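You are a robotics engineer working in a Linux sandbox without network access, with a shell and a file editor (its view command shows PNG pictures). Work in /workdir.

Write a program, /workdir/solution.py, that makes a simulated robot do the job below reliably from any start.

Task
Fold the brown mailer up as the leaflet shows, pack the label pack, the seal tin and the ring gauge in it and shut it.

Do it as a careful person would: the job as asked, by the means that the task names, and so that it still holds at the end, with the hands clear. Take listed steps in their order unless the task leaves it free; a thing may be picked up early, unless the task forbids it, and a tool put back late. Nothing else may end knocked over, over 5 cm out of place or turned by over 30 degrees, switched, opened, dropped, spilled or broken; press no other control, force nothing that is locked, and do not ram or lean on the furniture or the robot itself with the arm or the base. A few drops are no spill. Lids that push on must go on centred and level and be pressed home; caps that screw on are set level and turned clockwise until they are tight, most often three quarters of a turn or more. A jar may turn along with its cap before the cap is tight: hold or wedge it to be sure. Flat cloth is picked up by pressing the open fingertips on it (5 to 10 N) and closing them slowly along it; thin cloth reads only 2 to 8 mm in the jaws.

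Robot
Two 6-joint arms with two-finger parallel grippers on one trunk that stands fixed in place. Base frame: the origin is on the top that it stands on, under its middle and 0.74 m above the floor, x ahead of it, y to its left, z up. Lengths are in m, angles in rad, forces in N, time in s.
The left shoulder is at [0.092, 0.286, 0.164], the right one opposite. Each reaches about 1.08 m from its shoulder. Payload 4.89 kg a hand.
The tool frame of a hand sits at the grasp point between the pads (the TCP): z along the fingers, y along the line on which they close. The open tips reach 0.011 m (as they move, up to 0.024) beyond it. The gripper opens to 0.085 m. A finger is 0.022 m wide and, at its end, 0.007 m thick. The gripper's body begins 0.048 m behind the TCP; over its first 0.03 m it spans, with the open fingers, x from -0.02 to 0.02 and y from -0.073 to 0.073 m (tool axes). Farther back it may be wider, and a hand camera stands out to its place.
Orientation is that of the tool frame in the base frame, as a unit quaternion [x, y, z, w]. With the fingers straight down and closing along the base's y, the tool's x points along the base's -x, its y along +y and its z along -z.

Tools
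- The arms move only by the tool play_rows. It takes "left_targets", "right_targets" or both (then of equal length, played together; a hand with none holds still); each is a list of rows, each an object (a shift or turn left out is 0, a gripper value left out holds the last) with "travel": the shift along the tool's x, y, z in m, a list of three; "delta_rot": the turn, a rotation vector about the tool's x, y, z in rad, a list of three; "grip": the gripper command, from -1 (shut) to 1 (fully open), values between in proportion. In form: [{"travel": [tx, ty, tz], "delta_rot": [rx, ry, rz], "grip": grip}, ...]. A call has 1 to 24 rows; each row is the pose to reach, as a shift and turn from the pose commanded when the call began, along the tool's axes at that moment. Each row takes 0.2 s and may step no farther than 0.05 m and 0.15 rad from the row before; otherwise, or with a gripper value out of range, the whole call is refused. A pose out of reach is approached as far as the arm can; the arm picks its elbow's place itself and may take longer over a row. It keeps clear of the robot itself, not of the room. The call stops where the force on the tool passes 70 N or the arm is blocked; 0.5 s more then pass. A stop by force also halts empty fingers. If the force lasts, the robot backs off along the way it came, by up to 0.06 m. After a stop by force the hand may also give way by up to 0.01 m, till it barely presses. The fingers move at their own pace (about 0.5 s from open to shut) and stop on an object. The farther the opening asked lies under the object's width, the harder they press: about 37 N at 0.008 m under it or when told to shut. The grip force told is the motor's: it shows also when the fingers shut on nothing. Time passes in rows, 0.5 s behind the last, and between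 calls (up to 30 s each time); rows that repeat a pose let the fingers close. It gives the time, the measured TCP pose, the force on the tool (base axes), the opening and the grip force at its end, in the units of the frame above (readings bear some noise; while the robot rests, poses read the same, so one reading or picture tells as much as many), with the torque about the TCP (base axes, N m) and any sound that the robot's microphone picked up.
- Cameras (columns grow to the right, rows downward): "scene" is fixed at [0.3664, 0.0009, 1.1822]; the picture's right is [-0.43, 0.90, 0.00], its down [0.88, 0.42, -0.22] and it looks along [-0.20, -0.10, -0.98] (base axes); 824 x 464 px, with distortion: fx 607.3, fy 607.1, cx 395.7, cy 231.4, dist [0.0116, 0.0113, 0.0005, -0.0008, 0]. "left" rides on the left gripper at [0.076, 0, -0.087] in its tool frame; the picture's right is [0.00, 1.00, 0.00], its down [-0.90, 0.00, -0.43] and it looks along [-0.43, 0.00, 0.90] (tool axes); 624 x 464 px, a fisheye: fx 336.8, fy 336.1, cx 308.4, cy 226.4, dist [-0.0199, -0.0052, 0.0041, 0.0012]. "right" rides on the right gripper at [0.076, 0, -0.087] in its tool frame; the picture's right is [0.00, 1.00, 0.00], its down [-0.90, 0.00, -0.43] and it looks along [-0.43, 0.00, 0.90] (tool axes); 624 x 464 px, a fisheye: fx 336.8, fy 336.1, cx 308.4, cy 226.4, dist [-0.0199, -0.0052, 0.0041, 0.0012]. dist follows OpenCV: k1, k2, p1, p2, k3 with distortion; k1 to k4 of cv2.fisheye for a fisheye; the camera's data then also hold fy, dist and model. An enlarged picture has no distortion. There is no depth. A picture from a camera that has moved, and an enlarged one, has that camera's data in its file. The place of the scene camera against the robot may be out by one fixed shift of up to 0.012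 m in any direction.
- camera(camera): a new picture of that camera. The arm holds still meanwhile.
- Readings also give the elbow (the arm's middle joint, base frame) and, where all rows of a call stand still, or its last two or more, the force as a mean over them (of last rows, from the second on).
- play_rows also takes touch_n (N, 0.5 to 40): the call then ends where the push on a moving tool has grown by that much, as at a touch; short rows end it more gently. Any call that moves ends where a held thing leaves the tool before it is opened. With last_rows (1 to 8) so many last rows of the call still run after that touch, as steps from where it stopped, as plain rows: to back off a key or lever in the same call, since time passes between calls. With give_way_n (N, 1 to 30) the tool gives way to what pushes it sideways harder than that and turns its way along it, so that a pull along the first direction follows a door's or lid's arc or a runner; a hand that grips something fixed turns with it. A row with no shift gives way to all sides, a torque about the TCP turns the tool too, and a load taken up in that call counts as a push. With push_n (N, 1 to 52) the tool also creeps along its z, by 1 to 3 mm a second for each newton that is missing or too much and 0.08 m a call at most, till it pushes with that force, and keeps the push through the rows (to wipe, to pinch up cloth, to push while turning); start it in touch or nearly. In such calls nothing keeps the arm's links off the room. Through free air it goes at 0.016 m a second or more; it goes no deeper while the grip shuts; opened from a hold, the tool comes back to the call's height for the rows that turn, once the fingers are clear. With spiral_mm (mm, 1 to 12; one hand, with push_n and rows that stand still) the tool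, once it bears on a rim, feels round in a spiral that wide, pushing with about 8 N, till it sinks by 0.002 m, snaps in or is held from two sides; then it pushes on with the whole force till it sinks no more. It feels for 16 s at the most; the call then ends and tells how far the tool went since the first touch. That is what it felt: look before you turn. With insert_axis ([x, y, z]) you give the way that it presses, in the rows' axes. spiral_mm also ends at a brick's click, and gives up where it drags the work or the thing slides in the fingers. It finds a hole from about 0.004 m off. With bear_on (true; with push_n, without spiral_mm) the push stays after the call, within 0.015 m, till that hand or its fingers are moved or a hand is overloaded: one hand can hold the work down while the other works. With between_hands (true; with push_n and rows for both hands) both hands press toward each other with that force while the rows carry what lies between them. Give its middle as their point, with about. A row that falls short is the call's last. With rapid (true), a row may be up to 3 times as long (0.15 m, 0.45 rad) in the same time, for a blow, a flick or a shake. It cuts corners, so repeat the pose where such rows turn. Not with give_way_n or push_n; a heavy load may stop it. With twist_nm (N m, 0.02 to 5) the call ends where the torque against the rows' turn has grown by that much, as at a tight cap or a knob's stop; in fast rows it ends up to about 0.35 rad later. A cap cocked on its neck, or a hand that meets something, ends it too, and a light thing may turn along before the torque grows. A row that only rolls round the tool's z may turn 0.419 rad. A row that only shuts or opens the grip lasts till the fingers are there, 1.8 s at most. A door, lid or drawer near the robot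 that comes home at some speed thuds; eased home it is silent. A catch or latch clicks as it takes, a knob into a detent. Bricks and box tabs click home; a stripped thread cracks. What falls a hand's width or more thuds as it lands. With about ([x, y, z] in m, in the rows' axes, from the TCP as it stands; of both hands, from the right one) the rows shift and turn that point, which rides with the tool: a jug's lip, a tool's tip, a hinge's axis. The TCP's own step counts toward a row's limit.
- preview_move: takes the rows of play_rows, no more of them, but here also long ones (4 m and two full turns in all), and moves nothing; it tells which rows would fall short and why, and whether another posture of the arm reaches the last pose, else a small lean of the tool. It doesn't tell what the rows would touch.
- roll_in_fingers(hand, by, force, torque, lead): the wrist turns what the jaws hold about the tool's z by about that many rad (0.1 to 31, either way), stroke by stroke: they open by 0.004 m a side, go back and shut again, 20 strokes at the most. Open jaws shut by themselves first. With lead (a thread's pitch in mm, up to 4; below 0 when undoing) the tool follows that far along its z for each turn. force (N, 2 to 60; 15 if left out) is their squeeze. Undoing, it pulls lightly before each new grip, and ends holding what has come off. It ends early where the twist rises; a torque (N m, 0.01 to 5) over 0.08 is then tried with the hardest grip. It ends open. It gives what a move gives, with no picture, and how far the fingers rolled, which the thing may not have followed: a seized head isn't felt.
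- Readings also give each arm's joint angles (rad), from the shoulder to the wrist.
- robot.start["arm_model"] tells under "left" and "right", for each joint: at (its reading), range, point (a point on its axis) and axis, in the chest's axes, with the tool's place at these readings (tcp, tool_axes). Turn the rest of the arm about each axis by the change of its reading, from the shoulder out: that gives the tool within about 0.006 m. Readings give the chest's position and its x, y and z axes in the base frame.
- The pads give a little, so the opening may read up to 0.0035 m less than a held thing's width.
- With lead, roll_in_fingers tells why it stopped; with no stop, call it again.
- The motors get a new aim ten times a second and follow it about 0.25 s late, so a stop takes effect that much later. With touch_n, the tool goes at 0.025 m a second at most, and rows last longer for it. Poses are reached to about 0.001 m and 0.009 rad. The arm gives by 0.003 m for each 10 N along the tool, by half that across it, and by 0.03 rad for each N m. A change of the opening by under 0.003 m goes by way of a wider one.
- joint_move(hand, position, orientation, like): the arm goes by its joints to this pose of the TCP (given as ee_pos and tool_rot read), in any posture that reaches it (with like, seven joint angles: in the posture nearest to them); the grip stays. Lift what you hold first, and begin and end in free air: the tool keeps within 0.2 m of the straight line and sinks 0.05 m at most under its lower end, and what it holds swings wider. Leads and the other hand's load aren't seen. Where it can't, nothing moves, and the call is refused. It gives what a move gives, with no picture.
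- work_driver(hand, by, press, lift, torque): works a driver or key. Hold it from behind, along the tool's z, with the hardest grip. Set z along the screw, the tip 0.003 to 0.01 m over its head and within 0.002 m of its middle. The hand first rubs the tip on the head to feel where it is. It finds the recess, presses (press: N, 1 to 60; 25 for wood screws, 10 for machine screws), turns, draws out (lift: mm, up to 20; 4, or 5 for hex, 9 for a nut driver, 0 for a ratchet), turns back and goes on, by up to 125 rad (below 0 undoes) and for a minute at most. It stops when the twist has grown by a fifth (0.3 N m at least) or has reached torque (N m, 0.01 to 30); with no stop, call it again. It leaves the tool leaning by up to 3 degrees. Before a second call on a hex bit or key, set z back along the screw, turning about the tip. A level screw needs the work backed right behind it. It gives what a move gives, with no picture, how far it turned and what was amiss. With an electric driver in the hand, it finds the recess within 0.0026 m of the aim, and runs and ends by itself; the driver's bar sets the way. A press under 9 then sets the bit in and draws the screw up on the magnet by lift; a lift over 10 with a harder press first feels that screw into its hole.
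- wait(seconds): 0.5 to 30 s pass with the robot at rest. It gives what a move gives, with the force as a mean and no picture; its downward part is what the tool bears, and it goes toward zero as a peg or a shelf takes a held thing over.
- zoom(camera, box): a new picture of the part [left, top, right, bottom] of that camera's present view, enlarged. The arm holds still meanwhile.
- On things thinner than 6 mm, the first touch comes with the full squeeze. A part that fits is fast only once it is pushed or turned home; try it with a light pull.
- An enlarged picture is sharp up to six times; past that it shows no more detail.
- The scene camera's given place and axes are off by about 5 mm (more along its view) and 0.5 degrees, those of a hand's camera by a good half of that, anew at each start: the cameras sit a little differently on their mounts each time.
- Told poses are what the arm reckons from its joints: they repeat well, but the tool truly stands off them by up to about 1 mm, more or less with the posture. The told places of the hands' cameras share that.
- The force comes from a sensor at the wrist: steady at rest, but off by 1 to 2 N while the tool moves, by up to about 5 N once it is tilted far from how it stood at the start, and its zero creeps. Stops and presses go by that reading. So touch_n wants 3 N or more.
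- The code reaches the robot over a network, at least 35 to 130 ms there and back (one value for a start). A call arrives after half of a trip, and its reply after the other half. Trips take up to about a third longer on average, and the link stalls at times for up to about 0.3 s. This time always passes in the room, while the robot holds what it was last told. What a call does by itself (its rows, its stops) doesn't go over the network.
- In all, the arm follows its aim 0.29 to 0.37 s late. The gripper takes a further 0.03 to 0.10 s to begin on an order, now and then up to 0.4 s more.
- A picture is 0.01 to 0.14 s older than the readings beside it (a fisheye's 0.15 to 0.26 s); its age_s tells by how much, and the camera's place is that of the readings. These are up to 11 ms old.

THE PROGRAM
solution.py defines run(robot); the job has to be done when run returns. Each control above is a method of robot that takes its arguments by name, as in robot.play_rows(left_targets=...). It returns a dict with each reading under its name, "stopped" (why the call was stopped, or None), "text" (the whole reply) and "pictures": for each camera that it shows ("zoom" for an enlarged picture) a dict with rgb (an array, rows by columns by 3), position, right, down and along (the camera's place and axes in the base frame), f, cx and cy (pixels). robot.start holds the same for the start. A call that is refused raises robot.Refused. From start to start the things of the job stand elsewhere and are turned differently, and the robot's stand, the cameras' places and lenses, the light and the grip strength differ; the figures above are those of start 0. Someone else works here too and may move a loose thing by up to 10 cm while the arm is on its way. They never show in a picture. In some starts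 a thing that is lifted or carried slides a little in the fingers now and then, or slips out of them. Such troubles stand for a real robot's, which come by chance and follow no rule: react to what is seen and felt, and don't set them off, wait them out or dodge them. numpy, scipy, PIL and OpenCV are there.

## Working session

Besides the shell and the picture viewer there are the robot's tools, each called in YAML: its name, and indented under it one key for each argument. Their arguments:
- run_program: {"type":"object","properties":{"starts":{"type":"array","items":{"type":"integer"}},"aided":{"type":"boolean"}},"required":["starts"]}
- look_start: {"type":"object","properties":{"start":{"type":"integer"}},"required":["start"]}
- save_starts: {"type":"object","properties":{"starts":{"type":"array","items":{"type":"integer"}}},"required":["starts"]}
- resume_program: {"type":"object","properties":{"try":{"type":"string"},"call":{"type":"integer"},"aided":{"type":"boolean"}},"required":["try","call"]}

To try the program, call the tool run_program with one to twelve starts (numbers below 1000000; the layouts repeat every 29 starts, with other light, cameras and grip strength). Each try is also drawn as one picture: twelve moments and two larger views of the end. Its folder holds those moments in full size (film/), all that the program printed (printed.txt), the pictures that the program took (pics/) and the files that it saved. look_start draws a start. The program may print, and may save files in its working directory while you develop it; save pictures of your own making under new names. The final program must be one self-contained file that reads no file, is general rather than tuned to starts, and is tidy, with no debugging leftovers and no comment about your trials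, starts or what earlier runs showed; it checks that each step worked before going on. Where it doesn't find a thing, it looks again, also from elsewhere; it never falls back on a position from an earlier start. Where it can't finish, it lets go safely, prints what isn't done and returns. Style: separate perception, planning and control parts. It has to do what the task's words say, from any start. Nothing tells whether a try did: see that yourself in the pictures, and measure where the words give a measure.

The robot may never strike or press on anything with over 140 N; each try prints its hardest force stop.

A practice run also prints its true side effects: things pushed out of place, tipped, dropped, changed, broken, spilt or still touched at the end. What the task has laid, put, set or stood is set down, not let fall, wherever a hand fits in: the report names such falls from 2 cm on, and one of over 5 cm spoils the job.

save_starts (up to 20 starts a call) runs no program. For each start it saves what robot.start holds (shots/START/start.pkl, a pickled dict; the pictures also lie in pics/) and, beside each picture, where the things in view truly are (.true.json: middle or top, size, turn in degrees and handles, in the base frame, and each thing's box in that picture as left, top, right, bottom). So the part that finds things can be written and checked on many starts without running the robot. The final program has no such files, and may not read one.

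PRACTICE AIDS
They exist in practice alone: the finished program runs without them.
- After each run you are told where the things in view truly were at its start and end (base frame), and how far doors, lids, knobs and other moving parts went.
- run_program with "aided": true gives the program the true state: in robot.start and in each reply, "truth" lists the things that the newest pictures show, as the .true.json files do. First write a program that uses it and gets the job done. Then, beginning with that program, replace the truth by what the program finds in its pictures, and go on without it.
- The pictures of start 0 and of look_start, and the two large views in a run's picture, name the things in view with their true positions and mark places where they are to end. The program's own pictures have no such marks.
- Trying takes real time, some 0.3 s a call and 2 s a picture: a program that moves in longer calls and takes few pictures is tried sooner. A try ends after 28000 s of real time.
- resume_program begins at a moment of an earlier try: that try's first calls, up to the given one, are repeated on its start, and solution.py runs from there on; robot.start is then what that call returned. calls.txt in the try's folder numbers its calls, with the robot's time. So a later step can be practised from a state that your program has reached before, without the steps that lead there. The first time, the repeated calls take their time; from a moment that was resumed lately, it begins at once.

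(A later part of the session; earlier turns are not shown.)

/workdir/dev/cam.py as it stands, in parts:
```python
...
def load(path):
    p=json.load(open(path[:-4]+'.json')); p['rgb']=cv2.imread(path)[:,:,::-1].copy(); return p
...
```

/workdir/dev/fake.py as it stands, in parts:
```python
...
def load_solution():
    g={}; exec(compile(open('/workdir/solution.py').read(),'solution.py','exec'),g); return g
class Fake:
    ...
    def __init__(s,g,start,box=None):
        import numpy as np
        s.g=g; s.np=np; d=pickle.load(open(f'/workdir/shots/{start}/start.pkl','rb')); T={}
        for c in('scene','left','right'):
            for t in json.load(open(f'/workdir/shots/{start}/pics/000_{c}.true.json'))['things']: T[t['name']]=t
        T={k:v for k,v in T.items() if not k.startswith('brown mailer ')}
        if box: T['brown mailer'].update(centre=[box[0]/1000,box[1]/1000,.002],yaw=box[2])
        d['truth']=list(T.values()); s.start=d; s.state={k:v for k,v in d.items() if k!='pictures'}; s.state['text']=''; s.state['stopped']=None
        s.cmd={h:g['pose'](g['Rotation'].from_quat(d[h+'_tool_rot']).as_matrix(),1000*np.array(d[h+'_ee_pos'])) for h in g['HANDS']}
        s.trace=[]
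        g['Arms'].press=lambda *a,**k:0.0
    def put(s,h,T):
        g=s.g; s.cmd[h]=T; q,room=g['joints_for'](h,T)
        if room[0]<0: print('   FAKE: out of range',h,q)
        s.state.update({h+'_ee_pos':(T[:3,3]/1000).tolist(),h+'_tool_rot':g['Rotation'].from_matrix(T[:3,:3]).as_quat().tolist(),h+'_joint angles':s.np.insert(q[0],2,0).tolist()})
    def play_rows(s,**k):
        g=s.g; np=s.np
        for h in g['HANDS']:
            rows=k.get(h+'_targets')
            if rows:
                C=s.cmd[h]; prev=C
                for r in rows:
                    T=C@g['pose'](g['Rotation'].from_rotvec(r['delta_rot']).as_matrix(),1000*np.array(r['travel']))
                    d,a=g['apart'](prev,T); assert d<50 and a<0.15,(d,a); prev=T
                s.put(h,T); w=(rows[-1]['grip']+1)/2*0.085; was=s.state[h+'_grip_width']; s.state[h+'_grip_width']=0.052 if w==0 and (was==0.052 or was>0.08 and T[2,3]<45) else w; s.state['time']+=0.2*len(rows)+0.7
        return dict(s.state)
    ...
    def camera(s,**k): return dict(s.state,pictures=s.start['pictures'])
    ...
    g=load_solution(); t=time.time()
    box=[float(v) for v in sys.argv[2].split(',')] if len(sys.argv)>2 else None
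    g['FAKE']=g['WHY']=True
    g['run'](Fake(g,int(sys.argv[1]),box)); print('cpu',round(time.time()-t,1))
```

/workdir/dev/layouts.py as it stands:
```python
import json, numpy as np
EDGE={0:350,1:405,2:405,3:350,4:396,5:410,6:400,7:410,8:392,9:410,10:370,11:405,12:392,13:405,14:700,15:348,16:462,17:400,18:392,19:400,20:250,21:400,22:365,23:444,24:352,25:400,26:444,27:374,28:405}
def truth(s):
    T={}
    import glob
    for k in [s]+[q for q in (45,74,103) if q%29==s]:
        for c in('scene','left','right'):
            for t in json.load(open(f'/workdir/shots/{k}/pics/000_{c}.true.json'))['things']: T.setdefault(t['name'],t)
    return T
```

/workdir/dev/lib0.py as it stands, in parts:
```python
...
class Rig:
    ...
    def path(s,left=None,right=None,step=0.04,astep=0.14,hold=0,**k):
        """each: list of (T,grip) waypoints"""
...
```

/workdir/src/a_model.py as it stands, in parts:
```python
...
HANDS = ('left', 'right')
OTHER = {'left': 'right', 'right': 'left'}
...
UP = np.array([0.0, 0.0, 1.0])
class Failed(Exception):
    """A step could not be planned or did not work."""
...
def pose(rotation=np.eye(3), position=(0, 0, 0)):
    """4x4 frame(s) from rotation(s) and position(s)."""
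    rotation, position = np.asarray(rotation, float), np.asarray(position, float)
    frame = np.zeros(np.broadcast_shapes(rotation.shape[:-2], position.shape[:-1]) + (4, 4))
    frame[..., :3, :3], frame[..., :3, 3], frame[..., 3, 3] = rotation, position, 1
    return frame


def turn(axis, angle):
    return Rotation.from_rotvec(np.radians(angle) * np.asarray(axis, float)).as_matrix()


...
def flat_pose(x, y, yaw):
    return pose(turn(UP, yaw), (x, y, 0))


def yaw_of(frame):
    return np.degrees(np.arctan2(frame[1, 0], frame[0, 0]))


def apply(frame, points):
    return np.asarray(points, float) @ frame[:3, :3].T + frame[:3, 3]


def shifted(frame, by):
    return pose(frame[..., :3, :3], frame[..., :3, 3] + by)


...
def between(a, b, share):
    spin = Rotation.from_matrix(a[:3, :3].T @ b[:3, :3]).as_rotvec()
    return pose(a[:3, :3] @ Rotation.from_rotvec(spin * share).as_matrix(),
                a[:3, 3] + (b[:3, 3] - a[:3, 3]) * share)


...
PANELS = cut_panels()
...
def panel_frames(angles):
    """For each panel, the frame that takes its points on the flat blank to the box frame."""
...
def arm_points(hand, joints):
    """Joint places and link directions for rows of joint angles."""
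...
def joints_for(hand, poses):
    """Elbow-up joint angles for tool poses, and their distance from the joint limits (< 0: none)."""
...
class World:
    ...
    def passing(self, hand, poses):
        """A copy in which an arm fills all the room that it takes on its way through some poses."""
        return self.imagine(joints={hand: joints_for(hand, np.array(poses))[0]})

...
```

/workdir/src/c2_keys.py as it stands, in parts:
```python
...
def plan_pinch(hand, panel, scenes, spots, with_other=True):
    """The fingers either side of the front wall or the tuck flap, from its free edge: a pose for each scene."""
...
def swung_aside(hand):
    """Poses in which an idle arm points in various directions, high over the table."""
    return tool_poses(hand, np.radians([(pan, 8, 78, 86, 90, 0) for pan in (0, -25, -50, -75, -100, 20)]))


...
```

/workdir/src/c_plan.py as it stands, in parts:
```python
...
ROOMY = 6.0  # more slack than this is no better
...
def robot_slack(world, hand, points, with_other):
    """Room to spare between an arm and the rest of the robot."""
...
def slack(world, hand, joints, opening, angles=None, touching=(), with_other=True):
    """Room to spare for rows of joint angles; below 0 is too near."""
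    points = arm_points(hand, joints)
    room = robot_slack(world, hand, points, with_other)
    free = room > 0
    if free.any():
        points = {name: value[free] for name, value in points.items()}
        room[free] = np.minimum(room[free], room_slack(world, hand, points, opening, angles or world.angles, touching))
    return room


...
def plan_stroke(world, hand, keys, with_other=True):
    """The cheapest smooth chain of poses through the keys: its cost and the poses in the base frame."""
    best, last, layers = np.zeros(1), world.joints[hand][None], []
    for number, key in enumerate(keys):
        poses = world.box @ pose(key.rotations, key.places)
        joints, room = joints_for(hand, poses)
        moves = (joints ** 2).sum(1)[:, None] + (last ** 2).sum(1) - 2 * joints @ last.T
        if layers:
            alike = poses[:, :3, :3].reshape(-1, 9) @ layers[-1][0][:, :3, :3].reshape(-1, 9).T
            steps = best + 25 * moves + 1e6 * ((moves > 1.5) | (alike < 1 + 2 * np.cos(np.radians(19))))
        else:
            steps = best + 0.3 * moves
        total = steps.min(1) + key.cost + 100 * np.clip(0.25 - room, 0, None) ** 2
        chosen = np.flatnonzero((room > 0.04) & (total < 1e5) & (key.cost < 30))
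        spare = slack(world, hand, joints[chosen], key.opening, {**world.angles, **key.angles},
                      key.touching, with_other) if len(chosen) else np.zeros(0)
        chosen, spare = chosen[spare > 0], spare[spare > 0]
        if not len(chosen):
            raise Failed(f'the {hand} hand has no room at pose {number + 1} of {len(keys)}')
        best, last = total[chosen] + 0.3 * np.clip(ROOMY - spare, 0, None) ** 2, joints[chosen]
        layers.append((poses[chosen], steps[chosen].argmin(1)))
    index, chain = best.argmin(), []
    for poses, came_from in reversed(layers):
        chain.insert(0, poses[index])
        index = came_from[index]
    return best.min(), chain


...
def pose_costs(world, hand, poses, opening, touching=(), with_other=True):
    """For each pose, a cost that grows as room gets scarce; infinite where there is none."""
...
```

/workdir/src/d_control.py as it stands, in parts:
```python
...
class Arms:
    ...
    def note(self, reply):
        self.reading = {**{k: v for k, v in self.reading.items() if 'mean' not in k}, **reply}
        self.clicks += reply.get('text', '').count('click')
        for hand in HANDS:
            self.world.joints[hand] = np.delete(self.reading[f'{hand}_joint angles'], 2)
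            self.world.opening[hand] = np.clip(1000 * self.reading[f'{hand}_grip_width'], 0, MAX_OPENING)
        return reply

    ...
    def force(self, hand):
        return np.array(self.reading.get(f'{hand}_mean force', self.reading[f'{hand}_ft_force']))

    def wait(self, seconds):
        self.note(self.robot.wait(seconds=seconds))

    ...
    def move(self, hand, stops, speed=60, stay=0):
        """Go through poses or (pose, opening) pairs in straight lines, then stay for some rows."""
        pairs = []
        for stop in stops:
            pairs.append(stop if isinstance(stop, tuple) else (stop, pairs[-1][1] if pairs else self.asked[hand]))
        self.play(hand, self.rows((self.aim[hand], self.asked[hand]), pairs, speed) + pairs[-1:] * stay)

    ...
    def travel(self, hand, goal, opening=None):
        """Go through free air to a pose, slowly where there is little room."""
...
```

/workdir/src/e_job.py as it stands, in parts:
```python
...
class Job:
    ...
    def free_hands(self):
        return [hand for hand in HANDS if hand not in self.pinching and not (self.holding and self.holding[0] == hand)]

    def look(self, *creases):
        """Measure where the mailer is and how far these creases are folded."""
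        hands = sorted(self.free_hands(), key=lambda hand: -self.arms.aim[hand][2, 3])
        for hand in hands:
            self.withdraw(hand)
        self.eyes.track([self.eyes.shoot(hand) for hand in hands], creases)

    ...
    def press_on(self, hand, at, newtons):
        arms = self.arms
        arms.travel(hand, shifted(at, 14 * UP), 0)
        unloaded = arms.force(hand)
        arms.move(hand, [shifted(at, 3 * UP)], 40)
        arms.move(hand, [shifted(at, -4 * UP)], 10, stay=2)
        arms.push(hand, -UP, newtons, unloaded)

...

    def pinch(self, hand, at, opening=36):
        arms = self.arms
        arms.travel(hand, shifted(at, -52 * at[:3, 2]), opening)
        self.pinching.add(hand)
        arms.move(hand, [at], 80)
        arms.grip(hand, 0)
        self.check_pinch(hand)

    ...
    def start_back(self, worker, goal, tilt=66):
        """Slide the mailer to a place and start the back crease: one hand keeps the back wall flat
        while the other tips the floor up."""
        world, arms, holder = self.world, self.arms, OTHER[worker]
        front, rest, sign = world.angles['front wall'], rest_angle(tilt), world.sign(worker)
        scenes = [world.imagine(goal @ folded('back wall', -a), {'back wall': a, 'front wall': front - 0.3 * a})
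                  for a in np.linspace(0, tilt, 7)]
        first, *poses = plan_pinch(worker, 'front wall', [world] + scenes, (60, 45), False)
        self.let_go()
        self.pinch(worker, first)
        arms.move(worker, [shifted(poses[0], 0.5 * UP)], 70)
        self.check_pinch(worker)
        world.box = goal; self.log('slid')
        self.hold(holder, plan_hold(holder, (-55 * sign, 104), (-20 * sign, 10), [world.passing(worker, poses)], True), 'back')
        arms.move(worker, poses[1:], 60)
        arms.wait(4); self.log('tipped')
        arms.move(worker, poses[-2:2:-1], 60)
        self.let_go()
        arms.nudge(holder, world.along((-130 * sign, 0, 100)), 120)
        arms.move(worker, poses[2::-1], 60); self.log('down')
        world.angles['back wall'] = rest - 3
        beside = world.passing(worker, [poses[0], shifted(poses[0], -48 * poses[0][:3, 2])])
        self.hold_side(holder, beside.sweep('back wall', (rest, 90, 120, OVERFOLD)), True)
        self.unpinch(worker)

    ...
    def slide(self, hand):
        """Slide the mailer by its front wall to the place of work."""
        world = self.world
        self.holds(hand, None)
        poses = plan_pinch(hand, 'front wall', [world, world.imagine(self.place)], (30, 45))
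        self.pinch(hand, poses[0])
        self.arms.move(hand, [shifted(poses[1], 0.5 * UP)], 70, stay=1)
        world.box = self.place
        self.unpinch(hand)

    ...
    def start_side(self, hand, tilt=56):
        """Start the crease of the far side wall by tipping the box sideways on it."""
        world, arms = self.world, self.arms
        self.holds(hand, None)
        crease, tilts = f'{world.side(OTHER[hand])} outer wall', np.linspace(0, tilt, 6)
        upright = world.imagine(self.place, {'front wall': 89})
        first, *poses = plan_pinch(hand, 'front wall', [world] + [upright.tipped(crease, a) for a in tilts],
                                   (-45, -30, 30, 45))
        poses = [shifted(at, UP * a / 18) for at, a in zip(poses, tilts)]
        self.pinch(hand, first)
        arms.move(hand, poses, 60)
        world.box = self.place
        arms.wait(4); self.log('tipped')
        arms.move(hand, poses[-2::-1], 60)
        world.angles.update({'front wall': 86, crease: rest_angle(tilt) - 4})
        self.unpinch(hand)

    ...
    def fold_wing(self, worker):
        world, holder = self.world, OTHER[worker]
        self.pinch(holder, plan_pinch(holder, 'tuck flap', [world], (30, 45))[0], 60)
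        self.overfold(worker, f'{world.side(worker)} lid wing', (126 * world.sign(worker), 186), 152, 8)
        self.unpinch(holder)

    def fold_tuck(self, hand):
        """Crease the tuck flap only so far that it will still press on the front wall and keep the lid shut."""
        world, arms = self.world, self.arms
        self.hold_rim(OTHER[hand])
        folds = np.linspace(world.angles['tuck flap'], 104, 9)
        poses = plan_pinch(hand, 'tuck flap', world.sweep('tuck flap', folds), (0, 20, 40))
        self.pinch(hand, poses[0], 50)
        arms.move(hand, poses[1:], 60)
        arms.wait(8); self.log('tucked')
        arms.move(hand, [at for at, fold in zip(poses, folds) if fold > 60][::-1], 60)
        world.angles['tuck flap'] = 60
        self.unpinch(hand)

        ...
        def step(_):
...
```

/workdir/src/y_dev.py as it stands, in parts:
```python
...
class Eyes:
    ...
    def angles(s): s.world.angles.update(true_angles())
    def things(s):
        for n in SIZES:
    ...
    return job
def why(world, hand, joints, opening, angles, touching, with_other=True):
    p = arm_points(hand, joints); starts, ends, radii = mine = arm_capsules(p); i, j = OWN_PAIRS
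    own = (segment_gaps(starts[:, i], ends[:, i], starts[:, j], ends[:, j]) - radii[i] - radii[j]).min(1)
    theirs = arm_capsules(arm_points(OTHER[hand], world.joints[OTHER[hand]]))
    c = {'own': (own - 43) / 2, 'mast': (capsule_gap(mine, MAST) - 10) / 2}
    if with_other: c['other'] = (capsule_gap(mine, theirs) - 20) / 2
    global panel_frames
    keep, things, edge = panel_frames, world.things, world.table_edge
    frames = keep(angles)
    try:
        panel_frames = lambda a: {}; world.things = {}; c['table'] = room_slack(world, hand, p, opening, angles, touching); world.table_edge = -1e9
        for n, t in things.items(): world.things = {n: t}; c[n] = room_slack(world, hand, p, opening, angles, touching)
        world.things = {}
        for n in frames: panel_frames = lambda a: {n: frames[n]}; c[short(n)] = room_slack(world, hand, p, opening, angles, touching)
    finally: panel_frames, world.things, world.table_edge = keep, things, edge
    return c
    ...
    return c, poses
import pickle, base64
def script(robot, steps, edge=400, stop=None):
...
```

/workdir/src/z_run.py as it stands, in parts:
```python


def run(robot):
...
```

```bash
cd /workdir; cat > dev/B <<'EOF'
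#!/bin/bash
# B [extra files]: dev build (with logging layer)
cd /workdir; P=""; [ -f src/b_perception.py ] && P=src/b_perception.py
cat src/a_model.py $P src/c_plan.py src/c2_keys.py src/d_control.py src/e_job.py src/z_run.py src/y_dev.py "$@" > solution.py; python3 -m py_compile solution.py
EOF
python3 - <<'EOF'
import sys; sys.path.insert(0,'dev')
from layouts import *
L={s:(round(truth(s)['brown mailer']['centre'][0]*1000),round(truth(s)['brown mailer']['centre'][1]*1000),EDGE[s]) for s in range(29)}
old=open('bak/y_dev_old.py').read()
diag=old[old.index('def why('):old.index('import pickle, base64')]
new='''
# ---- dev layer ----
import pickle, base64, time
np.set_printoptions(precision=1, suppress=True, linewidth=200)
LAYOUTS = %r
TRUTH, SEEN_AT, RECORDS, VIEWS = {}, {}, [], []
MODE = 'truth'
class Spy:
    def __init__(s, robot): s.r = robot; s.n = 0; s.seen = []; s.start = s.see(robot.start); s.Refused = robot.Refused
    def see(s, r):
        t = r.get('truth')
        if t:
            s.seen = []
            for th in (t['things'] if isinstance(t, dict) else t): TRUTH[th['name']] = th; SEEN_AT[th['name']] = s.n; s.seen.append(th['name'])
        return r
    def __getattr__(s, name):
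        def call(**k):
            s.n += 1; r = s.see(getattr(s.r, name)(**k))
            x = [l for l in r['text'].split('\\n') if not l.startswith(('left_', 'right_', 'time', 'chest', 'taken', 'left joints allow', 'right joints allow', 'pictures', 'stops so far'))]
            if any(x) and name not in ('zoom', 'camera'): print('  #', s.n, name, ' | '.join(x)[:200])
            return r
        return call
def short(n): return ''.join(w[0] for w in n.split()) if n != 'lid' else 'lid'
def true_angles(): return {n: TRUTH['brown mailer ' + n]['now'] for n in PANELS if 'brown mailer ' + n in TRUTH and 'now' in TRUTH['brown mailer ' + n]}
def true_box():
    m = TRUTH['brown mailer']; c = np.array(m['centre']) * 1000; yaw = m['yaw']
    frames = panel_frames(true_angles()); a, b = [], []
    for n in ('left outer wall', 'right outer wall', 'front wall', 'back wall'):
        t = TRUTH.get('brown mailer ' + n)
        if t and SEEN_AT['brown mailer ' + n] == SEEN_AT['brown mailer']: a.append(PANELS[n].out[:2] * PANELS[n].hinge); b.append(np.array(t['pivot'][:2]) * 1000 - c[:2])
    if a and not m['tilt']:
        z = sum(complex(*q) * complex(*p).conjugate() for p, q in zip(a, b)); fine = np.degrees(np.angle(z))
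        yaw += np.clip((fine - yaw + 180) %% 360 - 180, -0.5, 0.5)
    return flat_pose(c[0], c[1], yaw)
def true_thing(n): return pose(turn(UP, TRUTH[n]['yaw']), np.array(TRUTH[n]['centre']) * 1000 - (0, 0, 8))
def belief(w): return copy.deepcopy({k: getattr(w, k) for k in ('box', 'angles', 'table_edge', 'things', 'loads', 'joints', 'opening')})
class TruthEyes:
    def __init__(s, robot, arms, world): s.robot, s.arms, s.world = robot, arms, world
    def shoot(s, hand):
        if not globals().get('FAKE'): s.arms.wait(0.5)
        s.arms.note(s.robot.camera(camera=hand)); return dict(hand=hand)
    def find_table_edge(s, views):
        c = np.array(TRUTH['brown mailer']['centre'][:2]) * 1000
        s.world.table_edge = min(LAYOUTS.values(), key=lambda l: np.hypot(*(c - l[:2])))[2]
    def find_mailer(s, views): s.world.box = true_box()
    def calibrate(s, views): s.world.box = true_box()
    def find_things(s, views, names):
        for n in names:
            if n in TRUTH and not (globals().get('FAKE') and n in s.__dict__.setdefault('had', set())): s.world.things[n] = true_thing(n)
            s.__dict__.setdefault('had', set()).add(n)
    def locate(s, view, name):
        if not globals().get('FAKE'): s.world.things[name] = true_thing(name)
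        return True
    def track(s, views, creases):
        if not globals().get('FAKE'): s.world.box = true_box(); s.world.angles.update(true_angles())
def recorded(cls):
    class Recorded(cls):
        def shoot(s, hand):
            view = cls.shoot(s, hand)
            if not globals().get('FAKE'):
                p = dict(s.arms.reading['pictures'][hand]); p['png'] = cv2.imencode('.png', p.pop('rgb'))[1]
                VIEWS.append((view, dict(hand=hand, picture=p, call=s.robot.n, time=s.arms.reading['time'], tool=s.arms.pose(hand), belief=belief(s.world), truth=copy.deepcopy(TRUTH), seen_at=dict(SEEN_AT), box=true_box() if 'brown mailer' in TRUTH else None)))
            return view
    def wrap(name):
        def call(s, views, *more):
            ids = [i for v in (views if isinstance(views, list) else [views]) for i, (w, _) in enumerate(VIEWS) if w is v]
            before = belief(s.world); t = time.process_time(); result = getattr(cls, name)(s, views, *more)
            RECORDS.append(dict(name=name, views=ids, args=more, before=before, after=belief(s.world), result=result, step=STEP[0]))
            if cls is not TruthEyes and 'brown mailer' in TRUTH: report(s.world, name, more, result, time.process_time() - t)
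            return result
        return call
    for name in ('find_table_edge', 'find_mailer', 'calibrate', 'find_things', 'locate', 'track'): setattr(Recorded, name, wrap(name))
    return Recorded
def report(w, name, args, result, cpu):
    out = []
    if name in ('find_mailer', 'calibrate', 'track') and w.box is not None:
        d = np.linalg.inv(true_box()) @ w.box; out += ['box err', d[:2, 3], round(yaw_of(d), 1)]
        for n in (args[0] if args else ()): out.append('%%s %%.0f/%%.0f' %% (short(n), w.angles[n], true_angles().get(n, np.nan)))
    if name == 'find_table_edge': out.append(round(w.table_edge))
    for n in (args[0] if name == 'find_things' else args if name == 'locate' else ()):
        if n in w.things and n in TRUTH and result is not False: d = np.linalg.inv(true_thing(n)) @ w.things[n]; out += [short(n), d[:3, 3], round((yaw_of(d) + 90) %% 180 - 90) if n == 'label pack' else '']
        else: out += [short(n), 'not found']
    print('  see', name, *out, 'cpu %%.1f' %% cpu)
LAST = {}
def log(job, tag, *more):
    a = job.arms; B = job.world.box
    if globals().get('FAKE'): return
    ch = {short(n): round(v) for n, v in true_angles().items() if abs(v - LAST.get(n, 0)) > 1.5}
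    LAST.update({n: v for n, v in true_angles().items() if short(n) in ch})
    F = [np.round(B[:3, :3].T @ a.force(h)).astype(int).tolist() for h in HANDS]; box = ()
    if 'brown mailer' in TRUTH:
        m = TRUTH['brown mailer']; off = apply(np.linalg.inv(B), np.array(m['centre']) * 1000)
        if np.abs(off - (0, 0, 2)).max() > 1.6 or m['tilt'] or abs(m['yaw'] - yaw_of(B)) > 1: box = 'box', np.round(off).astype(int), round(m['yaw'] - yaw_of(B)), m['tilt']
    print(f"{a.robot.n} {a.reading['time']:.0f}s {tag}", *[round(m, 1) if isinstance(m, float) else m for m in more], 'F', *[str(f).replace(' ', '') for f in F], ' '.join(f'{k}={v}' for k, v in ch.items()), *box)
Job.log = log
STEP, STATES, BRIEF = [''], [], []
def job_state(job):
    a = job.arms
    return copy.deepcopy(dict(world=belief(job.world), aim=a.aim, asked=a.asked, call=a.robot.n, truth=TRUTH, seen_at=SEEN_AT, job={k: v for k, v in job.__dict__.items() if k not in ('world', 'arms', 'eyes', 'look', 'let_go')},
                              eyes={k: v for k, v in job.eyes.__dict__.items() if k not in ('world', 'arms', 'robot')}))
def restore(job, s):
    job.world.__dict__.update(s['world']); job.arms.aim, job.arms.asked, job.arms.robot.n = s['aim'], s['asked'], s['call']
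    job.__dict__.update(s['job']); job.eyes.__dict__.update(s['eyes'])
    for k, v in s['truth'].items(): TRUTH.setdefault(k, v); SEEN_AT.setdefault(k, -1)
    if globals().get('FAKE'):
        for h in HANDS: job.arms.robot.r.put(h, s['aim'][h]); job.arms.robot.r.state[h + '_grip_width'] = s['asked'][h] / 1000
_achieve, _survey = Job.achieve, Job.survey
def survey(job):
    if not globals().get('STATE'): return _survey(job)
    job.past = pickle.loads(base64.b64decode(STATE)); past = job.past; restore(job, past[0]); job.past = past
    job.look = job.let_go = lambda *a: None
def achieve(job, what, is_done, step, hands, creases=()):
    past = job.__dict__.pop('past', None)
    if past:
        STATES.append(past.pop(0))
        if past: restore(job, past[0]); job.past = past; return
        restore(job, STATES.pop()); del job.look, job.let_go; job.arms.note(job.arms.robot.start if not globals().get('FAKE') else job.arms.robot.r.state)
    if globals().get('STOP') and what.startswith(STOP): raise Failed('dev stop')
    STATES.append(job_state(job)); STEP[0] = what; tries = []
    print('==', len(STATES) - 1, what, job.arms.robot.n)
    try: _achieve(job, what, is_done, lambda h: (tries.append(h), step(h)), hands, creases)
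    finally:
        job.log('after')
        if len(tries) != 1: BRIEF.append(f'{len(STATES) - 1}:{short(what)}x{len(tries)}')
        save()
def save():
    if not globals().get('FAKE'): pickle.dump(STATES, open('states.pkl', 'wb')); pickle.dump(dict(views=[v for _, v in VIEWS], records=RECORDS), open('seen.pkl', 'wb'))
Job.survey, Job.achieve = survey, achieve
_run = run
def run(robot):
    global Eyes
    Eyes = recorded(TruthEyes if MODE == 'truth' else Eyes); spy = Spy(robot)
    try: _run(spy)
    finally:
        save()
        if not globals().get('FAKE'): print(' ' * 1900)
        print('BRIEF', *BRIEF, 'last', len(STATES) - 1, STEP[0])
''' % L
open('src/y_dev.py','w').write(new+diag)
EOF
cat > dev/R <<'EOF'
#!/bin/bash
# R try N [tail] : build with the saved states up to step N of that try
cd /workdir; dev/B $3; f=$(find runs/$1* -name "states.pkl" | head -1)
python3 -c "
import pickle,base64;d=pickle.load(open('$f','rb'))[:$2+1];print('call',d[-1]['call']);open('solution.py','a').write('STATE = %r\n'%base64.b64encode(pickle.dumps(d)).decode())"
EOF
dev/B; export OMP_NUM_THREADS=1; time python3 dev/fake.py 6 2>&1 | tail -100
```

```text
  places [364.   0.] [364.   0.]
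== 0 folding the front wall 20
  fixed right floor 1.8 (-10,20|105) [ 0. 25.  8.]
  plan left 23.6 (0,0|90) (0,-10|90) (0,-20|90) (0,-30|90) (10,-40|105)
== 1 folding the back wall 35
  fixed right front wall 0.9 (0,-23|0) [-60. -69.  31.]
folding the back wall: the right hand does not have the card
  fixed left front wall 0.9 (0,-23|180) [ 60. -69.  31.]
folding the back wall: the left hand does not have the card
  fixed right front wall 0.9 (0,-23|0) [-60. -69.  31.]
folding the back wall: the right hand does not have the card
  fixed left front wall 0.9 (0,-23|180) [ 60. -69.  31.]
folding the back wall: the left hand does not have the card
Giving up: folding the back wall did not work. Not done: fold the mailer up; pack the label pack; pack the seal tin; pack the ring gauge; shut the mailer
BRIEF 1:ftbwx4 last 1 folding the back wall
cpu 4.5
real	0m5.250s
user	0m4.417s
sys	0m0.747s
```

```bash
cd /workdir; python3 - <<'EOF'
s=open('dev/fake.py').read()
s=s.replace("0.052 if w==0 and (was==0.052 or was>0.08 and T[2,3]<45) else w;","0.052 if w==0 and (was==0.052 or was>0.08 and T[2,3]<45) else 0.003 if w==0 and s.pinch(h) else w;")
s=s.replace("    def put(s,h,T):","    def pinch(s,h):\n        import inspect\n        return any(f.function in('pinch','start_back') for f in inspect.stack(0))\n    def put(s,h,T):")
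s=s.replace("g['FAKE']=g['WHY']=True","import os; g['FAKE']=True; g['WHY']=bool(os.environ.get('WHY'))")
s=s.replace("box=[float","box=[float").replace("print('cpu',round(time.time()-t,1))","print('cpu',round(time.time()-t,1),'sim',round(F.state['time']))").replace("g['run'](Fake(g,int(sys.argv[1]),box))","F=Fake(g,int(sys.argv[1]),box); g['run'](F)")
s=s.replace("""        for c in('scene','left','right'):
            for t in json.load(open(f'/workdir/shots/{start}/pics/000_{c}.true.json'))['things']: T[t['name']]=t
""","""        sys.path.insert(0,'/workdir/dev'); import layouts; T=layouts.truth(start)
""")
open('dev/fake.py','w').write(s)
EOF
export OMP_NUM_THREADS=1; time WHY=1 python3 dev/fake.py 6 2>&1 | tail -100
```

```text
  places [364.   0.] [364.   0.]
== 0 folding the front wall 20
  fixed right floor 1.8 (-10,20|105) [ 0. 25.  8.]
  plan left 23.6 (0,0|90) (0,-10|90) (0,-20|90) (0,-30|90) (10,-40|105)
== 1 folding the back wall 35
  fixed right front wall 0.9 (0,-23|0) [-60. -69.  31.]
  fixed left floor 1.4 (20,0|105) [ 55. 104.   6.]
  fixed left floor 0.3 (10,-20|105) [182.   8.   8.]
== 2 folding the back wall 57
  plan right 22.6 (-10,0|180) (-10,10|180) (-10,10|165) (-10,10|150) (0,10|150) (0,10|135) (0,20|135) (-10,20|135)
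== 3 folding the front wall 69
  plan right 10.9 (-10,-40|75) (0,-30|90)
== 4 sliding the mailer 78
== 5 folding the left back ear 78
  plan right 73.4 (-40,-10|165) (-50,-10|150) (-40,-10|165) (-30,-10|180) (-30,-10|-165) (-20,-10|-150) (-20,-10|-135) (-20,-20|-135)
== 6 folding the left front ear 88
  plan right 31.0 (-30,-20|120) (-30,-10|120) (-30,0|120) (-40,0|120)
== 7 folding the right back ear 95
  fixed right floor 0.4 (-10,-20|60) [-182.    8.    7.]
  plan left 73.4 (40,-10|15) (50,-10|30) (40,-10|15) (30,-10|0) (30,-10|-15) (20,-10|-30) (20,-10|-45) (20,-20|-45)
== 8 folding the right front ear 111
  plan left 31.0 (30,-20|60) (30,-10|60) (30,0|60) (40,0|60)
== 9 folding the left outer wall 122
  fixed left front wall 33.4 (40,-3|1) [ 30. -58.  33.]
== 10 locking the left outer wall 135
  plan right 17.0 (-15,-5|90) (-10,-5|90) (-5,-5|90) (0,-5|90) (0,-10|90) (0,-15|90) (0,-20|90) (0,-25|90)
  fixed left tuck flap 1.1 (0,-1|0) [  0.  53. 207.]
== 11 folding the right outer wall 161
  scene 0 48 (0,-4|0) {}
  scene 1 44 (0,-1|0) {}
  scene 2 38 (0,-1|0) {}
  scene 3 32 (0,-1|0) {}
  scene 4 22 (-10,-1|0) {}
  scene 5 10 (-30,-1|180) {}
  scene 6 0 (-40,-1|180) {'lfe': 2.2, 'lwt': -2.2, 'liw': -2.2}
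folding the right outer wall: the right hand has no room at the front wall
  scene 0 48 (0,-4|0) {}
  scene 1 44 (0,-1|0) {}
  scene 2 38 (0,-1|0) {}
  scene 3 32 (0,-1|0) {}
  scene 4 22 (-10,-1|0) {}
  scene 5 10 (-30,-1|180) {}
  scene 6 0 (-40,-1|180) {'lfe': 2.2, 'lwt': -2.2, 'liw': -2.2}
folding the right outer wall: the right hand has no room at the front wall
  scene 0 48 (0,-4|0) {}
  scene 1 44 (0,-1|0) {}
  scene 2 38 (0,-1|0) {}
  scene 3 32 (0,-1|0) {}
  scene 4 22 (-10,-1|0) {}
  scene 5 10 (-30,-1|180) {}
  scene 6 0 (-40,-1|180) {'lfe': 2.2, 'lwt': -2.2, 'liw': -2.2}
folding the right outer wall: the right hand has no room at the front wall
  scene 0 48 (0,-4|0) {}
  scene 1 44 (0,-1|0) {}
  scene 2 38 (0,-1|0) {}
  scene 3 32 (0,-1|0) {}
  scene 4 22 (-10,-1|0) {}
  scene 5 10 (-30,-1|180) {}
  scene 6 0 (-40,-1|180) {'lfe': 2.2, 'lwt': -2.2, 'liw': -2.2}
folding the right outer wall: the right hand has no room at the front wall
Giving up: folding the right outer wall did not work. Not done: fold the mailer up; pack the label pack; pack the seal tin; pack the ring gauge; shut the mailer
BRIEF 4:stmx0 11:ftrowx4 last 11 folding the right outer wall
cpu 22.1 sim 370
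real	0m22.638s
user	0m19.661s
sys	0m2.957s
```

```bash
cd /workdir; grep -n "def start_side" -A22 bak/e_skills_old.py; grep -n "start_side" runs/033*/solution.py runs/032*/solution.py runs/031*/solution.py| head; tail -25 runs/033*/solution.py | cut -c1-250; grep -n -B1 -A3 tipped runs/033*/printed.txt; cat dev/feas.py
```

```text
349:    def start_side(self, hand, side):
350-        """Start a side wall's crease by tipping the box sideways on it."""
351-        world, arms, crease = self.world, self.arms, f'{side} outer wall'
352-        upright = world.imagine(angles={'front wall': 89})
353-        tilts = np.linspace(0, SIDE_TILT, 6)
354-        poses = self.plan_pinch(hand, 'front wall', [upright.tipped(crease, a) for a in tilts], (-45, -30, 30, 45))
355-        poses = [shifted(at, UP * a / 18) for at, a in zip(poses, tilts)]
356-        self.pinch(hand, poses[0])
357-        arms.move(hand, poses[1:], 60)
358-        arms.wait(4); self.log('tipped')
359-        arms.move(hand, poses[-2::-1], 60)
360-        world.angles.update({'front wall': 86, crease: rest_angle(SIDE_TILT) - 4})
361-        self.unpinch(hand); self.log('rest')
362-
363-    def roll_side(self, worker, side):
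364-        world, arms, holder, sign = self.world, self.arms, OTHER[worker], SIDES[side]
365-        upright = world.imagine(angles={'back wall': 91})
366-        keys = roll_keys(upright, side)
367-        poses = plan_stroke(upright, worker, keys, with_other=False)[1]
368-        swept = upright.imagine(joints={worker: joints_for(worker, np.array(poses))[0]})
369-        held, found = self.plan_pinch(holder, 'tuck flap', [swept, world], (0, 20, 40))
370-        self.pinch(holder, found, 76)
371-        arms.move(holder, [between(found, held, 0.5), held], 40, stay=1)
runs/033_start6/solution.py:893:    def start_side(self, hand, side):
runs/033_start6/solution.py:1070:        ('tip1', lambda j: (j.park('left'), j.start_side('right', 'right'), j.look())),
runs/033_start6/solution.py:1072:        ('tip2', lambda j: (j.park('right'), j.start_side('left', 'left'), j.look())),
runs/032_start6/solution.py:899:    def start_side(self, hand, side):
runs/032_start6/solution.py:1074:        ('tip1', lambda j: (j.park('left'), j.start_side('right', 'right'), j.look())),
runs/032_start6/solution.py:1076:        ('tip2', lambda j: (j.park('right'), j.start_side('left', 'left'), j.look())),
runs/031_start6/solution.py:911:    def start_side(self, hand, side):
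runs/031_start6/solution.py:1082:        ('tip1', lambda j: (j.park('left'), j.start_side('right', 'right'), j.look())),
runs/031_start6/solution.py:1084:        ('tip2', lambda j: (j.park('right'), j.start_side('left', 'left'), j.look())),
    def look():
        if not fake: job.eyes.box(); w.angles.update({n: v for n, v in true_angles().items() if 'brown mailer ' + n in a.robot.seen}); job.eyes.things()
    job.look = look
    try:
        for name, step in steps:
            if name == stop: break
            call = a.robot.n + (state['call'] if state else 0)
            if not fake: pickle.dump(dict(name=name, call=call, box=w.box, angles=w.angles, edge=w.table_edge, aim=a.aim, asked=a.asked, holding=job.holding, truth=TRUTH), open(f'state_{name}.pkl', 'wb'))
            print('== ', name, call); step(job)
    except Failed as e: print('FAILED', e)
    job.log('end')
def run(robot):
    script(robot, [
        ('front', lambda j: (j.start_front('right'), j.look())),
        ('back', lambda j: j.start_back('right', flat_pose(362, -11, 90))),
        ('overback', lambda j: (j.overfold_back('right'), j.look())),
        ('overfront', lambda j: (j.overfold_front('right'), j.look())),
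        ('ears1', lambda j: (j.fold_ear('right', 'back'), j.look(), j.fold_ear('right', 'front'), j.look())),
        ('ears2', lambda j: (j.let_go(), j.hold_side('right', [j.world]), j.fold_ear('left', 'front'), j.look(), j.fold_ear('left', 'back'), j.look(), j.let_go(), j.look(), snap(j))),
        ('tip1', lambda j: (j.park('left'), j.start_side('right', 'right'), j.look())),
        ('roll1', lambda j: (j.roll_side('left', 'right'), j.look())),
        ('tip2', lambda j: (j.park('right'), j.start_side('left', 'left'), j.look())),
        ('roll2', lambda j: (j.roll_side('right', 'left'), j.look())),
    ], stop=None)
STATE = 'gASVPhYAAAAAAAB9lCiMBG5hbWWUjAVyb2xsMZSMBGNhbGyUS2uMA2JveJSMFm51bXB5Ll9jb3JlLm11bHRpYXJyYXmUjAxfcmVjb25zdHJ1Y3SUk5SMBW51bXB5lIwHbmRhcnJheZSTlEsAhZRDAWKUh5RSlChLAUsESwSGlGgIjAVkdHlwZZSTlIwCZjiUiYiHlFKUKEsDjAE8lE5OTkr/////Sv////9LAHSUYolDgAAAA
19-27 349s pinch 2.9 F [0,0,0] [0,1,0] fw=89
20:29 357s tipped F [1,-1,-1] [0,1,1]  box [-42   0  81] 0 56
21-32 363s rest F [0,0,0] [-1,1,0] low=26
22-==  roll2 139
23-35 370s pinch 2.9 F [0,0,0] [0,0,0] 
import sys,time; sys.path.insert(0,'dev')
from fake import *
import numpy as np
def test(box):
    g=load_solution(); g['FAKE']=True
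    costs=[]
    ps,pf=g['plan_stroke'],g['plan_fixed']
    def wrap(f):
        def h(*a,**k):
            r=f(*a,**k); costs.append(round(r[0])); return r
        return h
    g['plan_stroke'],g['plan_fixed']=wrap(ps),wrap(pf)
    f=Fake(g,6,box); g['Job'].log=lambda *a:None; g['snap']=lambda *a:None
    def travel(s,hand,goal,opening=None):
        f.put(hand,goal); s.aim[hand]=goal
        if opening is not None: s.asked[hand]=opening; f.state[hand+'_grip_width']=opening/1000
        s.note(dict(f.state))
    g['Arms'].travel=travel
    j=g['begin'](f,box[0]+38); w=j.world; w.things={}
    B=w.box.copy(); out=[]
    def park():
        j.holding=None; j.park('left'); j.park('right')
    def step(name,fn,**ang):
        costs.clear(); park()
        try: fn(); r=''
        except g['Failed'] as e: r='X('+str(e).replace('the ','').replace('hand has no room at','').replace('pose ','')+')'
        out.append(f'{name}{costs}{r}'.replace(' ',''))
        for k,v in ang.items():
            for n in g['PANELS']:
                if g['short'](n)==k: w.angles[n]=v
    w.angles['front wall']=64
    step('back',lambda:j.start_back('right',B),bw=26)
    step('overback',lambda:(j.hold_side('left',j.sweep('back wall',(26,90,120,146))),j.overfold_back('right')),bw=85)
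    step('overfront',lambda:(j.hold_side('left',[w]),j.overfold_front('right')),fw=85)
    step('earR',lambda:(j.hold_side('left',[w]),j.fold_ear('right','back'),j.fold_ear('right','front')),lbe=90,lfe=90)
    step('earL',lambda:(j.hold_side('right',[w]),j.fold_ear('left','front'),j.fold_ear('left','back')),rbe=90,rfe=90,bw=77)
    step('tip1',lambda:j.start_side('right','right'),fw=86,row=24)
    step('roll1',lambda:j.roll_side('left','right'),row=90,rwt=84,riw=96,bw=90)
    step('tip2',lambda:j.start_side('left','left'),fw=89,low=24)
    step('roll2',lambda:j.roll_side('right','left'),low=90,lwt=84,liw=96)
    step('wingR',lambda:(j.hold_tuck('left'),j.fold_wing('right')),llw=90)
    step('wingL',lambda:(j.hold_tuck('right'),j.fold_wing('left')),rlw=90)
    rim=lambda:j.hold_rim('left',[w]+[w.imagine(angles={'lid':a,'tuck flap':60}) for a in (25,52)])
    step('tuck',lambda:(rim(),j.fold_tuck('right')),tf=60)
    step('shut',lambda:(rim(),j.shut('right')))
    return box,' '.join(out)
if __name__=='__main__':
    from multiprocessing import Pool
    with Pool(2) as p:
        for b,r in p.imap(test,[[float(v) for v in a.split(',')] for a in sys.argv[1:]]): print(b,r,flush=True)
```

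```bash
cd /workdir; python3 - <<'EOF'
s=open('src/e_job.py').read()
s=s.replace('''    def look(self, *creases):''','''    def make_room(self, hand, poses):
        """Swing the other arm aside, if it is idle and near this hand's way."""
        idle = OTHER[hand]
        if idle in self.free_hands():
            spots = np.array([self.arms.aim[idle], *swung_aside(idle)])
            costs = pose_costs(self.world.passing(hand, poses), idle, spots, self.world.opening[idle])
            best = np.argmin(costs + 0.1 * np.arange(len(spots)))
            if best:
                self.arms.travel(idle, spots[best])

    def look(self, *creases):''')
s=s.replace('''        arms = self.arms
        arms.travel(hand, shifted(at, 14 * UP), 0)
        unloaded = arms.force(hand)
        arms.move(hand, [shifted(at, 3 * UP)], 40)''','''        arms = self.arms
        self.make_room(hand, [at, shifted(at, 40 * UP)])
        arms.travel(hand, shifted(at, 14 * UP), 0)
        unloaded = arms.force(hand)
        arms.move(hand, [shifted(at, 3 * UP)], 40)''')
s=s.replace('''    def pinch(self, hand, at, opening=36):
        arms = self.arms
        arms.travel(hand, shifted(at, -52 * at[:3, 2]), opening)
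        self.pinching.add(hand)
        arms.move(hand, [at], 80)''','''    def pinch(self, hand, poses, opening=36):
        """Take the card at the first of the poses that the hand is to go through."""
        arms, before = self.arms, shifted(poses[0], -52 * poses[0][:3, 2])
        self.make_room(hand, [before, *poses])
        arms.travel(hand, before, opening)
        self.pinching.add(hand)
        arms.move(hand, poses[:1], 80)''')
s=s.replace("self.pinch(worker, first)\n","self.pinch(worker, [first, between(first, poses[0], 0.5), *poses])\n")
s=s.replace('''(30, 45))
        self.pinch(hand, poses[0])''','''(30, 45), False)
        self.pinch(hand, poses)''')
s=s.replace('''                                   (-45, -30, 30, 45))''','''                                   (-45, -30, 30, 45), False)''')
s=s.replace("self.pinch(hand, first)\n","self.pinch(hand, [first, *poses])\n")
s=s.replace("self.pinch(holder, found, 76)","self.pinch(holder, [found, held], 76)")
s=s.replace("plan_pinch(holder, 'tuck flap', [world], (30, 45))[0], 60)","plan_pinch(holder, 'tuck flap', [world], (30, 45)), 60)")
s=s.replace("self.pinch(hand, poses[0], 50)","self.pinch(hand, poses, 50)")
open('src/e_job.py','w').write(s)
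EOF
dev/B; export OMP_NUM_THREADS=1; time WHY=1 python3 dev/fake.py 6 2>&1 | tail -n +20
```

```text
  plan left 73.4 (40,-10|15) (50,-10|30) (40,-10|15) (30,-10|0) (30,-10|-15) (20,-10|-30) (20,-10|-45) (20,-20|-45)
== 8 folding the right front ear 111
  plan left 31.0 (30,-20|60) (30,-10|60) (30,0|60) (40,0|60)
== 9 folding the left outer wall 122
  fixed left front wall 1.2 (0,-3|180) [ 45. -58.  33.]
== 10 locking the left outer wall 135
  plan right 17.0 (-15,-5|90) (-10,-5|90) (-5,-5|90) (0,-5|90) (0,-10|90) (0,-15|90) (0,-20|90) (0,-25|90)
  fixed left tuck flap 1.1 (0,-1|0) [  0.  53. 207.]
== 11 folding the right outer wall 161
  fixed right front wall 1.2 (0,-4|0) [-45. -59.  33.]
== 12 locking the right outer wall 174
  plan left 17.0 (15,-5|90) (10,-5|90) (5,-5|90) (0,-5|90) (0,-10|90) (0,-15|90) (0,-20|90) (0,-25|90)
  fixed right tuck flap 1.1 (0,-1|180) [  0.  53. 207.]
== 13 packing the label pack 200
== 14 packing the seal tin 215
== 15 packing the ring gauge 232
== 16 folding the right lid wing 249
  fixed right tuck flap 1.2 (0,-1|180) [-30.  53. 207.]
  plan left 21.4 (20,10|120) (20,0|120) (20,-10|120)
== 17 folding the left lid wing 266
  fixed left tuck flap 1.2 (0,-1|0) [ 30.  53. 207.]
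  plan right 21.4 (-20,10|60) (-20,0|60) (-20,-10|60)
== 18 folding the tuck flap 282
  fixed left floor 1.1 (15,-10|180) [99. -5. 70.]
  fixed right tuck flap 1.1 (0,-1|180) [-20.  53. 207.]
== 19 folding the lid 297
  plan right 83.5 (-10,25|-178) (-15,24|-177) (-20,19|-176) (-25,11|-177) (-25,7|-178) (-25,-2|180) (-25,-9|178) (-25,-14|177) (-26,-19|175) (-21,-24|175) (-21,-25|175) (-25,-16|176) (-25,-3|179) (-25,0|180)
The mailer is folded, packed and shut.
BRIEF 4:stmx0 last 19 folding the lid
cpu 39.4 sim 726
real	0m40.053s
user	0m35.216s
sys	0m4.815s
```

```bash
cd /workdir; cat > dev/FA <<'EOF'
#!/bin/bash
# offline run over layouts
cd /workdir; export OMP_NUM_THREADS=1; mkdir -p /tmp/fa; cp solution.py /tmp/fa/sol.py
echo ${@:-$(seq 0 28)} | tr ' ' '\n' | xargs -P2 -I{} sh -c 'SOL=/tmp/fa/sol.py /usr/bin/env python3 dev/fake.py {} > /tmp/fa/{}.txt 2>&1'
for s in ${@:-$(seq 0 28)}; do echo "$s: $(grep -v -E '^(==|The mailer is)' /tmp/fa/$s.txt | uniq | tail -7 | cut -c1-170 | tr '\n' '|' | sed 's/Not done[^|]*//')"; done
EOF
chmod +x dev/FA
sed -i "s#open('/workdir/solution.py')#open(__import__('os').environ.get('SOL','/workdir/solution.py'))#; s#print('cpu',round(time.time()-t,1),#import resource; print('MB',resource.getrusage(resource.RUSAGE_SELF).ru_maxrss//1024,'cpu',round(time.time()-t,1),#" dev/fake.py; time dev/FA
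```

```text
0:   places [ 314. -150.] [314.   0.]|moving the label pack aside: there is no free place for the label pack|Giving up: moving the label pack aside did not work. |BRIEF 0:mtlpax4 last 0 moving the label pack aside|MB 118 cpu 1.6 sim 32|
1:   places [369.   0.] [369.   0.]|BRIEF 4:stmx0 last 19 folding the lid|MB 504 cpu 46.9 sim 749|
2:   places [369.   0.] [369.   0.]|  travel from [ 65.  34. 107. 180.  93.   4.] [-366.8  -51.8   76.8] {}|  travel to [-23. -22. 124.  56.  64.  23.] [166.3 -87.1 238.7] {}|Giving up: the left hand finds no way. |BRIEF last 0 moving the ring gauge aside|MB 118 cpu 9.7 sim 61|
3: Giving up: the label pack is nowhere to be seen. |BRIEF last -1 |MB 118 cpu 2.6 sim 75|
4:   places [360.   0.] [360.   0.]|BRIEF 4:stmx0 last 19 folding the lid|MB 505 cpu 46.5 sim 732|
5:   places [374. -40.] [374. -40.]|BRIEF 4:stmx0 last 19 folding the lid|MB 486 cpu 44.2 sim 712|
6:   places [364.   0.] [364.   0.]|BRIEF 4:stmx0 last 19 folding the lid|MB 486 cpu 44.2 sim 726|
7:   places [374. -40.] [374. -40.]|BRIEF 4:stmx0 last 19 folding the lid|MB 498 cpu 43.2 sim 709|
8:   places [356.   0.] [356.   0.]|BRIEF 5:stmx0 last 20 folding the lid|MB 506 cpu 39.2 sim 738|
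9:   places [374. -20.] [374. -20.]|BRIEF 5:stmx0 last 20 folding the lid|MB 510 cpu 44.4 sim 782|
10:   places [ 334. -120.] [334.   0.]|  travel from [20.  8. 78. 86. 90.  0.] [-194.  -308.9  346.2] {}|  travel to [-23. -25. 126.  55.  63.  23.] [-198.1   -6.4  238.7] {'other': -46.1}|Giving up: the right hand finds no way. |BRIEF last 0 moving the label pack aside|MB 118 cpu 4.7 sim 59|
11:   places [369.   0.] [369.   0.]|BRIEF 4:stmx0 last 19 folding the lid|MB 488 cpu 45.0 sim 708|
12:   places [356.   0.] [356.   0.]|BRIEF 4:stmx0 last 19 folding the lid|MB 505 cpu 42.4 sim 723|
13:   places [369.   0.] [369.   0.]|BRIEF 4:stmx0 last 19 folding the lid|MB 485 cpu 39.0 sim 719|
14: folding the back wall: the right hand has no room at the front wall|folding the back wall: the left hand has no room at the front wall|folding the back wall: the right hand has no room at the front wall|folding the back wall: the left hand has no room at the front wall|Giving up: folding the back wall did not work. |BRIEF 1:ftfwx2 2:ftbwx4 last 2 folding the back wall|MB 192 cpu 4.5 sim 109|
15: Giving up: the ring gauge is nowhere to be seen. |BRIEF last -1 |MB 119 cpu 2.2 sim 73|
16:   places [385.   0.] [385.   0.]|BRIEF 6:stmx0 last 21 folding the lid|MB 506 cpu 47.5 sim 767|
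17:   places [364.   0.] [364.   0.]|BRIEF 5:stmx0 last 20 folding the lid|MB 487 cpu 36.1 sim 737|
18:   places [356. -40.] [356. -40.]|BRIEF 4:stmx0 last 19 folding the lid|MB 491 cpu 41.9 sim 744|
19:   places [364.   0.] [364.   0.]|BRIEF 4:stmx0 last 19 folding the lid|MB 503 cpu 35.6 sim 735|
20: Giving up: the table has no room for the mailer. |BRIEF last -1 |MB 118 cpu 1.1 sim 33|
21:   places [364.   0.] [364.   0.]|BRIEF 4:stmx0 last 19 folding the lid|MB 486 cpu 43.8 sim 729|
22:   places [ 329. -120.] [329.   0.]|BRIEF last 19 folding the lid|MB 502 cpu 40.1 sim 774|
23:   places [385.  40.] [385.  40.]|BRIEF 5:stmx0 last 20 folding the lid|MB 527 cpu 43.6 sim 714|
24:   places [ 316. -150.] [316.   0.]|moving the label pack aside: there is no free place for the label pack|Giving up: moving the label pack aside did not work. |BRIEF 0:mtlpax4 last 0 moving the label pack aside|MB 118 cpu 1.6 sim 34|
25:   places [364.   0.] [364.   0.]|BRIEF 4:stmx0 last 19 folding the lid|MB 504 cpu 45.9 sim 752|
26:   places [385. -90.] [385.   0.]|BRIEF last 19 folding the lid|MB 476 cpu 39.2 sim 735|
27:   places [ 338. -120.] [338.   0.]|BRIEF last 20 folding the lid|MB 537 cpu 36.2 sim 772|
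28:   places [369.   0.] [369.   0.]|BRIEF 4:stmx0 last 19 folding the lid|MB 504 cpu 37.8 sim 724|
real	8m1.667s
user	13m22.795s
sys	1m47.653s
```

```bash
cd /workdir; python3 - <<'EOF'
s=open('src/c_plan.py').read()
a=s.index("    best, last, layers = np.zeros(1)"); b=s.index("    index, chain = best.argmin(), []")
s=s[:a]+'''    best, last, layers = np.zeros(1), world.joints[hand][None], []
    for number, key in enumerate(keys):
        poses = world.box @ pose(key.rotations, key.places)
        joints, room = joints_for(hand, poses)
        chosen = np.flatnonzero((room > 0.04) & (key.cost < 30))
        total, came_from = key.cost + 100 * np.clip(0.25 - room, 0, None) ** 2, np.zeros(len(poses), int)
        for part in np.array_split(chosen, 1 + len(chosen) // 200):
            moves = (joints[part] ** 2).sum(1)[:, None] + (last ** 2).sum(1) - 2 * joints[part] @ last.T
            if layers:
                alike = poses[part, :3, :3].reshape(-1, 9) @ layers[-1][0][:, :3, :3].reshape(-1, 9).T
                steps = best + 25 * moves + 1e6 * ((moves > 1.5) | (alike < 1 + 2 * np.cos(np.radians(19))))
            else:
                steps = best + 0.3 * moves
            total[part] += steps.min(1)
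            came_from[part] = steps.argmin(1)
        chosen = chosen[total[chosen] < 1e5]
        spare = slack(world, hand, joints[chosen], key.opening, {**world.angles, **key.angles},
                      key.touching, with_other) if len(chosen) else np.zeros(0)
        chosen, spare = chosen[spare > 0], spare[spare > 0]
        if not len(chosen):
            raise Failed(f'the {hand} hand has no room at pose {number + 1} of {len(keys)}')
        best, last = total[chosen] + 0.3 * np.clip(ROOMY - spare, 0, None) ** 2, joints[chosen]
        layers.append((poses[chosen], came_from[chosen]))
'''+s[b:]
open('src/c_plan.py','w').write(s)
EOF
dev/B; export OMP_NUM_THREADS=1; python3 dev/fake.py 6 | tail -2; (while true; do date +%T; ps -eo rss,pcpu,cmd --sort=-rss | head -4 | cut -c1-100; free -m | head -2 | tail -1; sleep 120; done > /tmp/ps.log 2>&1 &)
```

```text
BRIEF 4:stmx0 last 19 folding the lid
MB 393 cpu 33.3 sim 726
```

```bash
cd /workdir; python3 - <<'EOF'
s=open('src/c_plan.py').read()
s=s.replace('''    points = arm_points(hand, joints)
    room = robot_slack(world, hand, points, with_other)
''','''    if len(joints) > 500:
        return np.concatenate([slack(world, hand, part, opening, angles, touching, with_other)
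                               for part in np.array_split(joints, 1 + len(joints) // 400)])
    points = arm_points(hand, joints)
    room = robot_slack(world, hand, points, with_other)
''')
open('src/c_plan.py','w').write(s)
EOF
dev/B; export OMP_NUM_THREADS=1; python3 dev/fake.py 6 | tail -2
```

```text
BRIEF 4:stmx0 last 19 folding the lid
MB 150 cpu 31.4 sim 726
```

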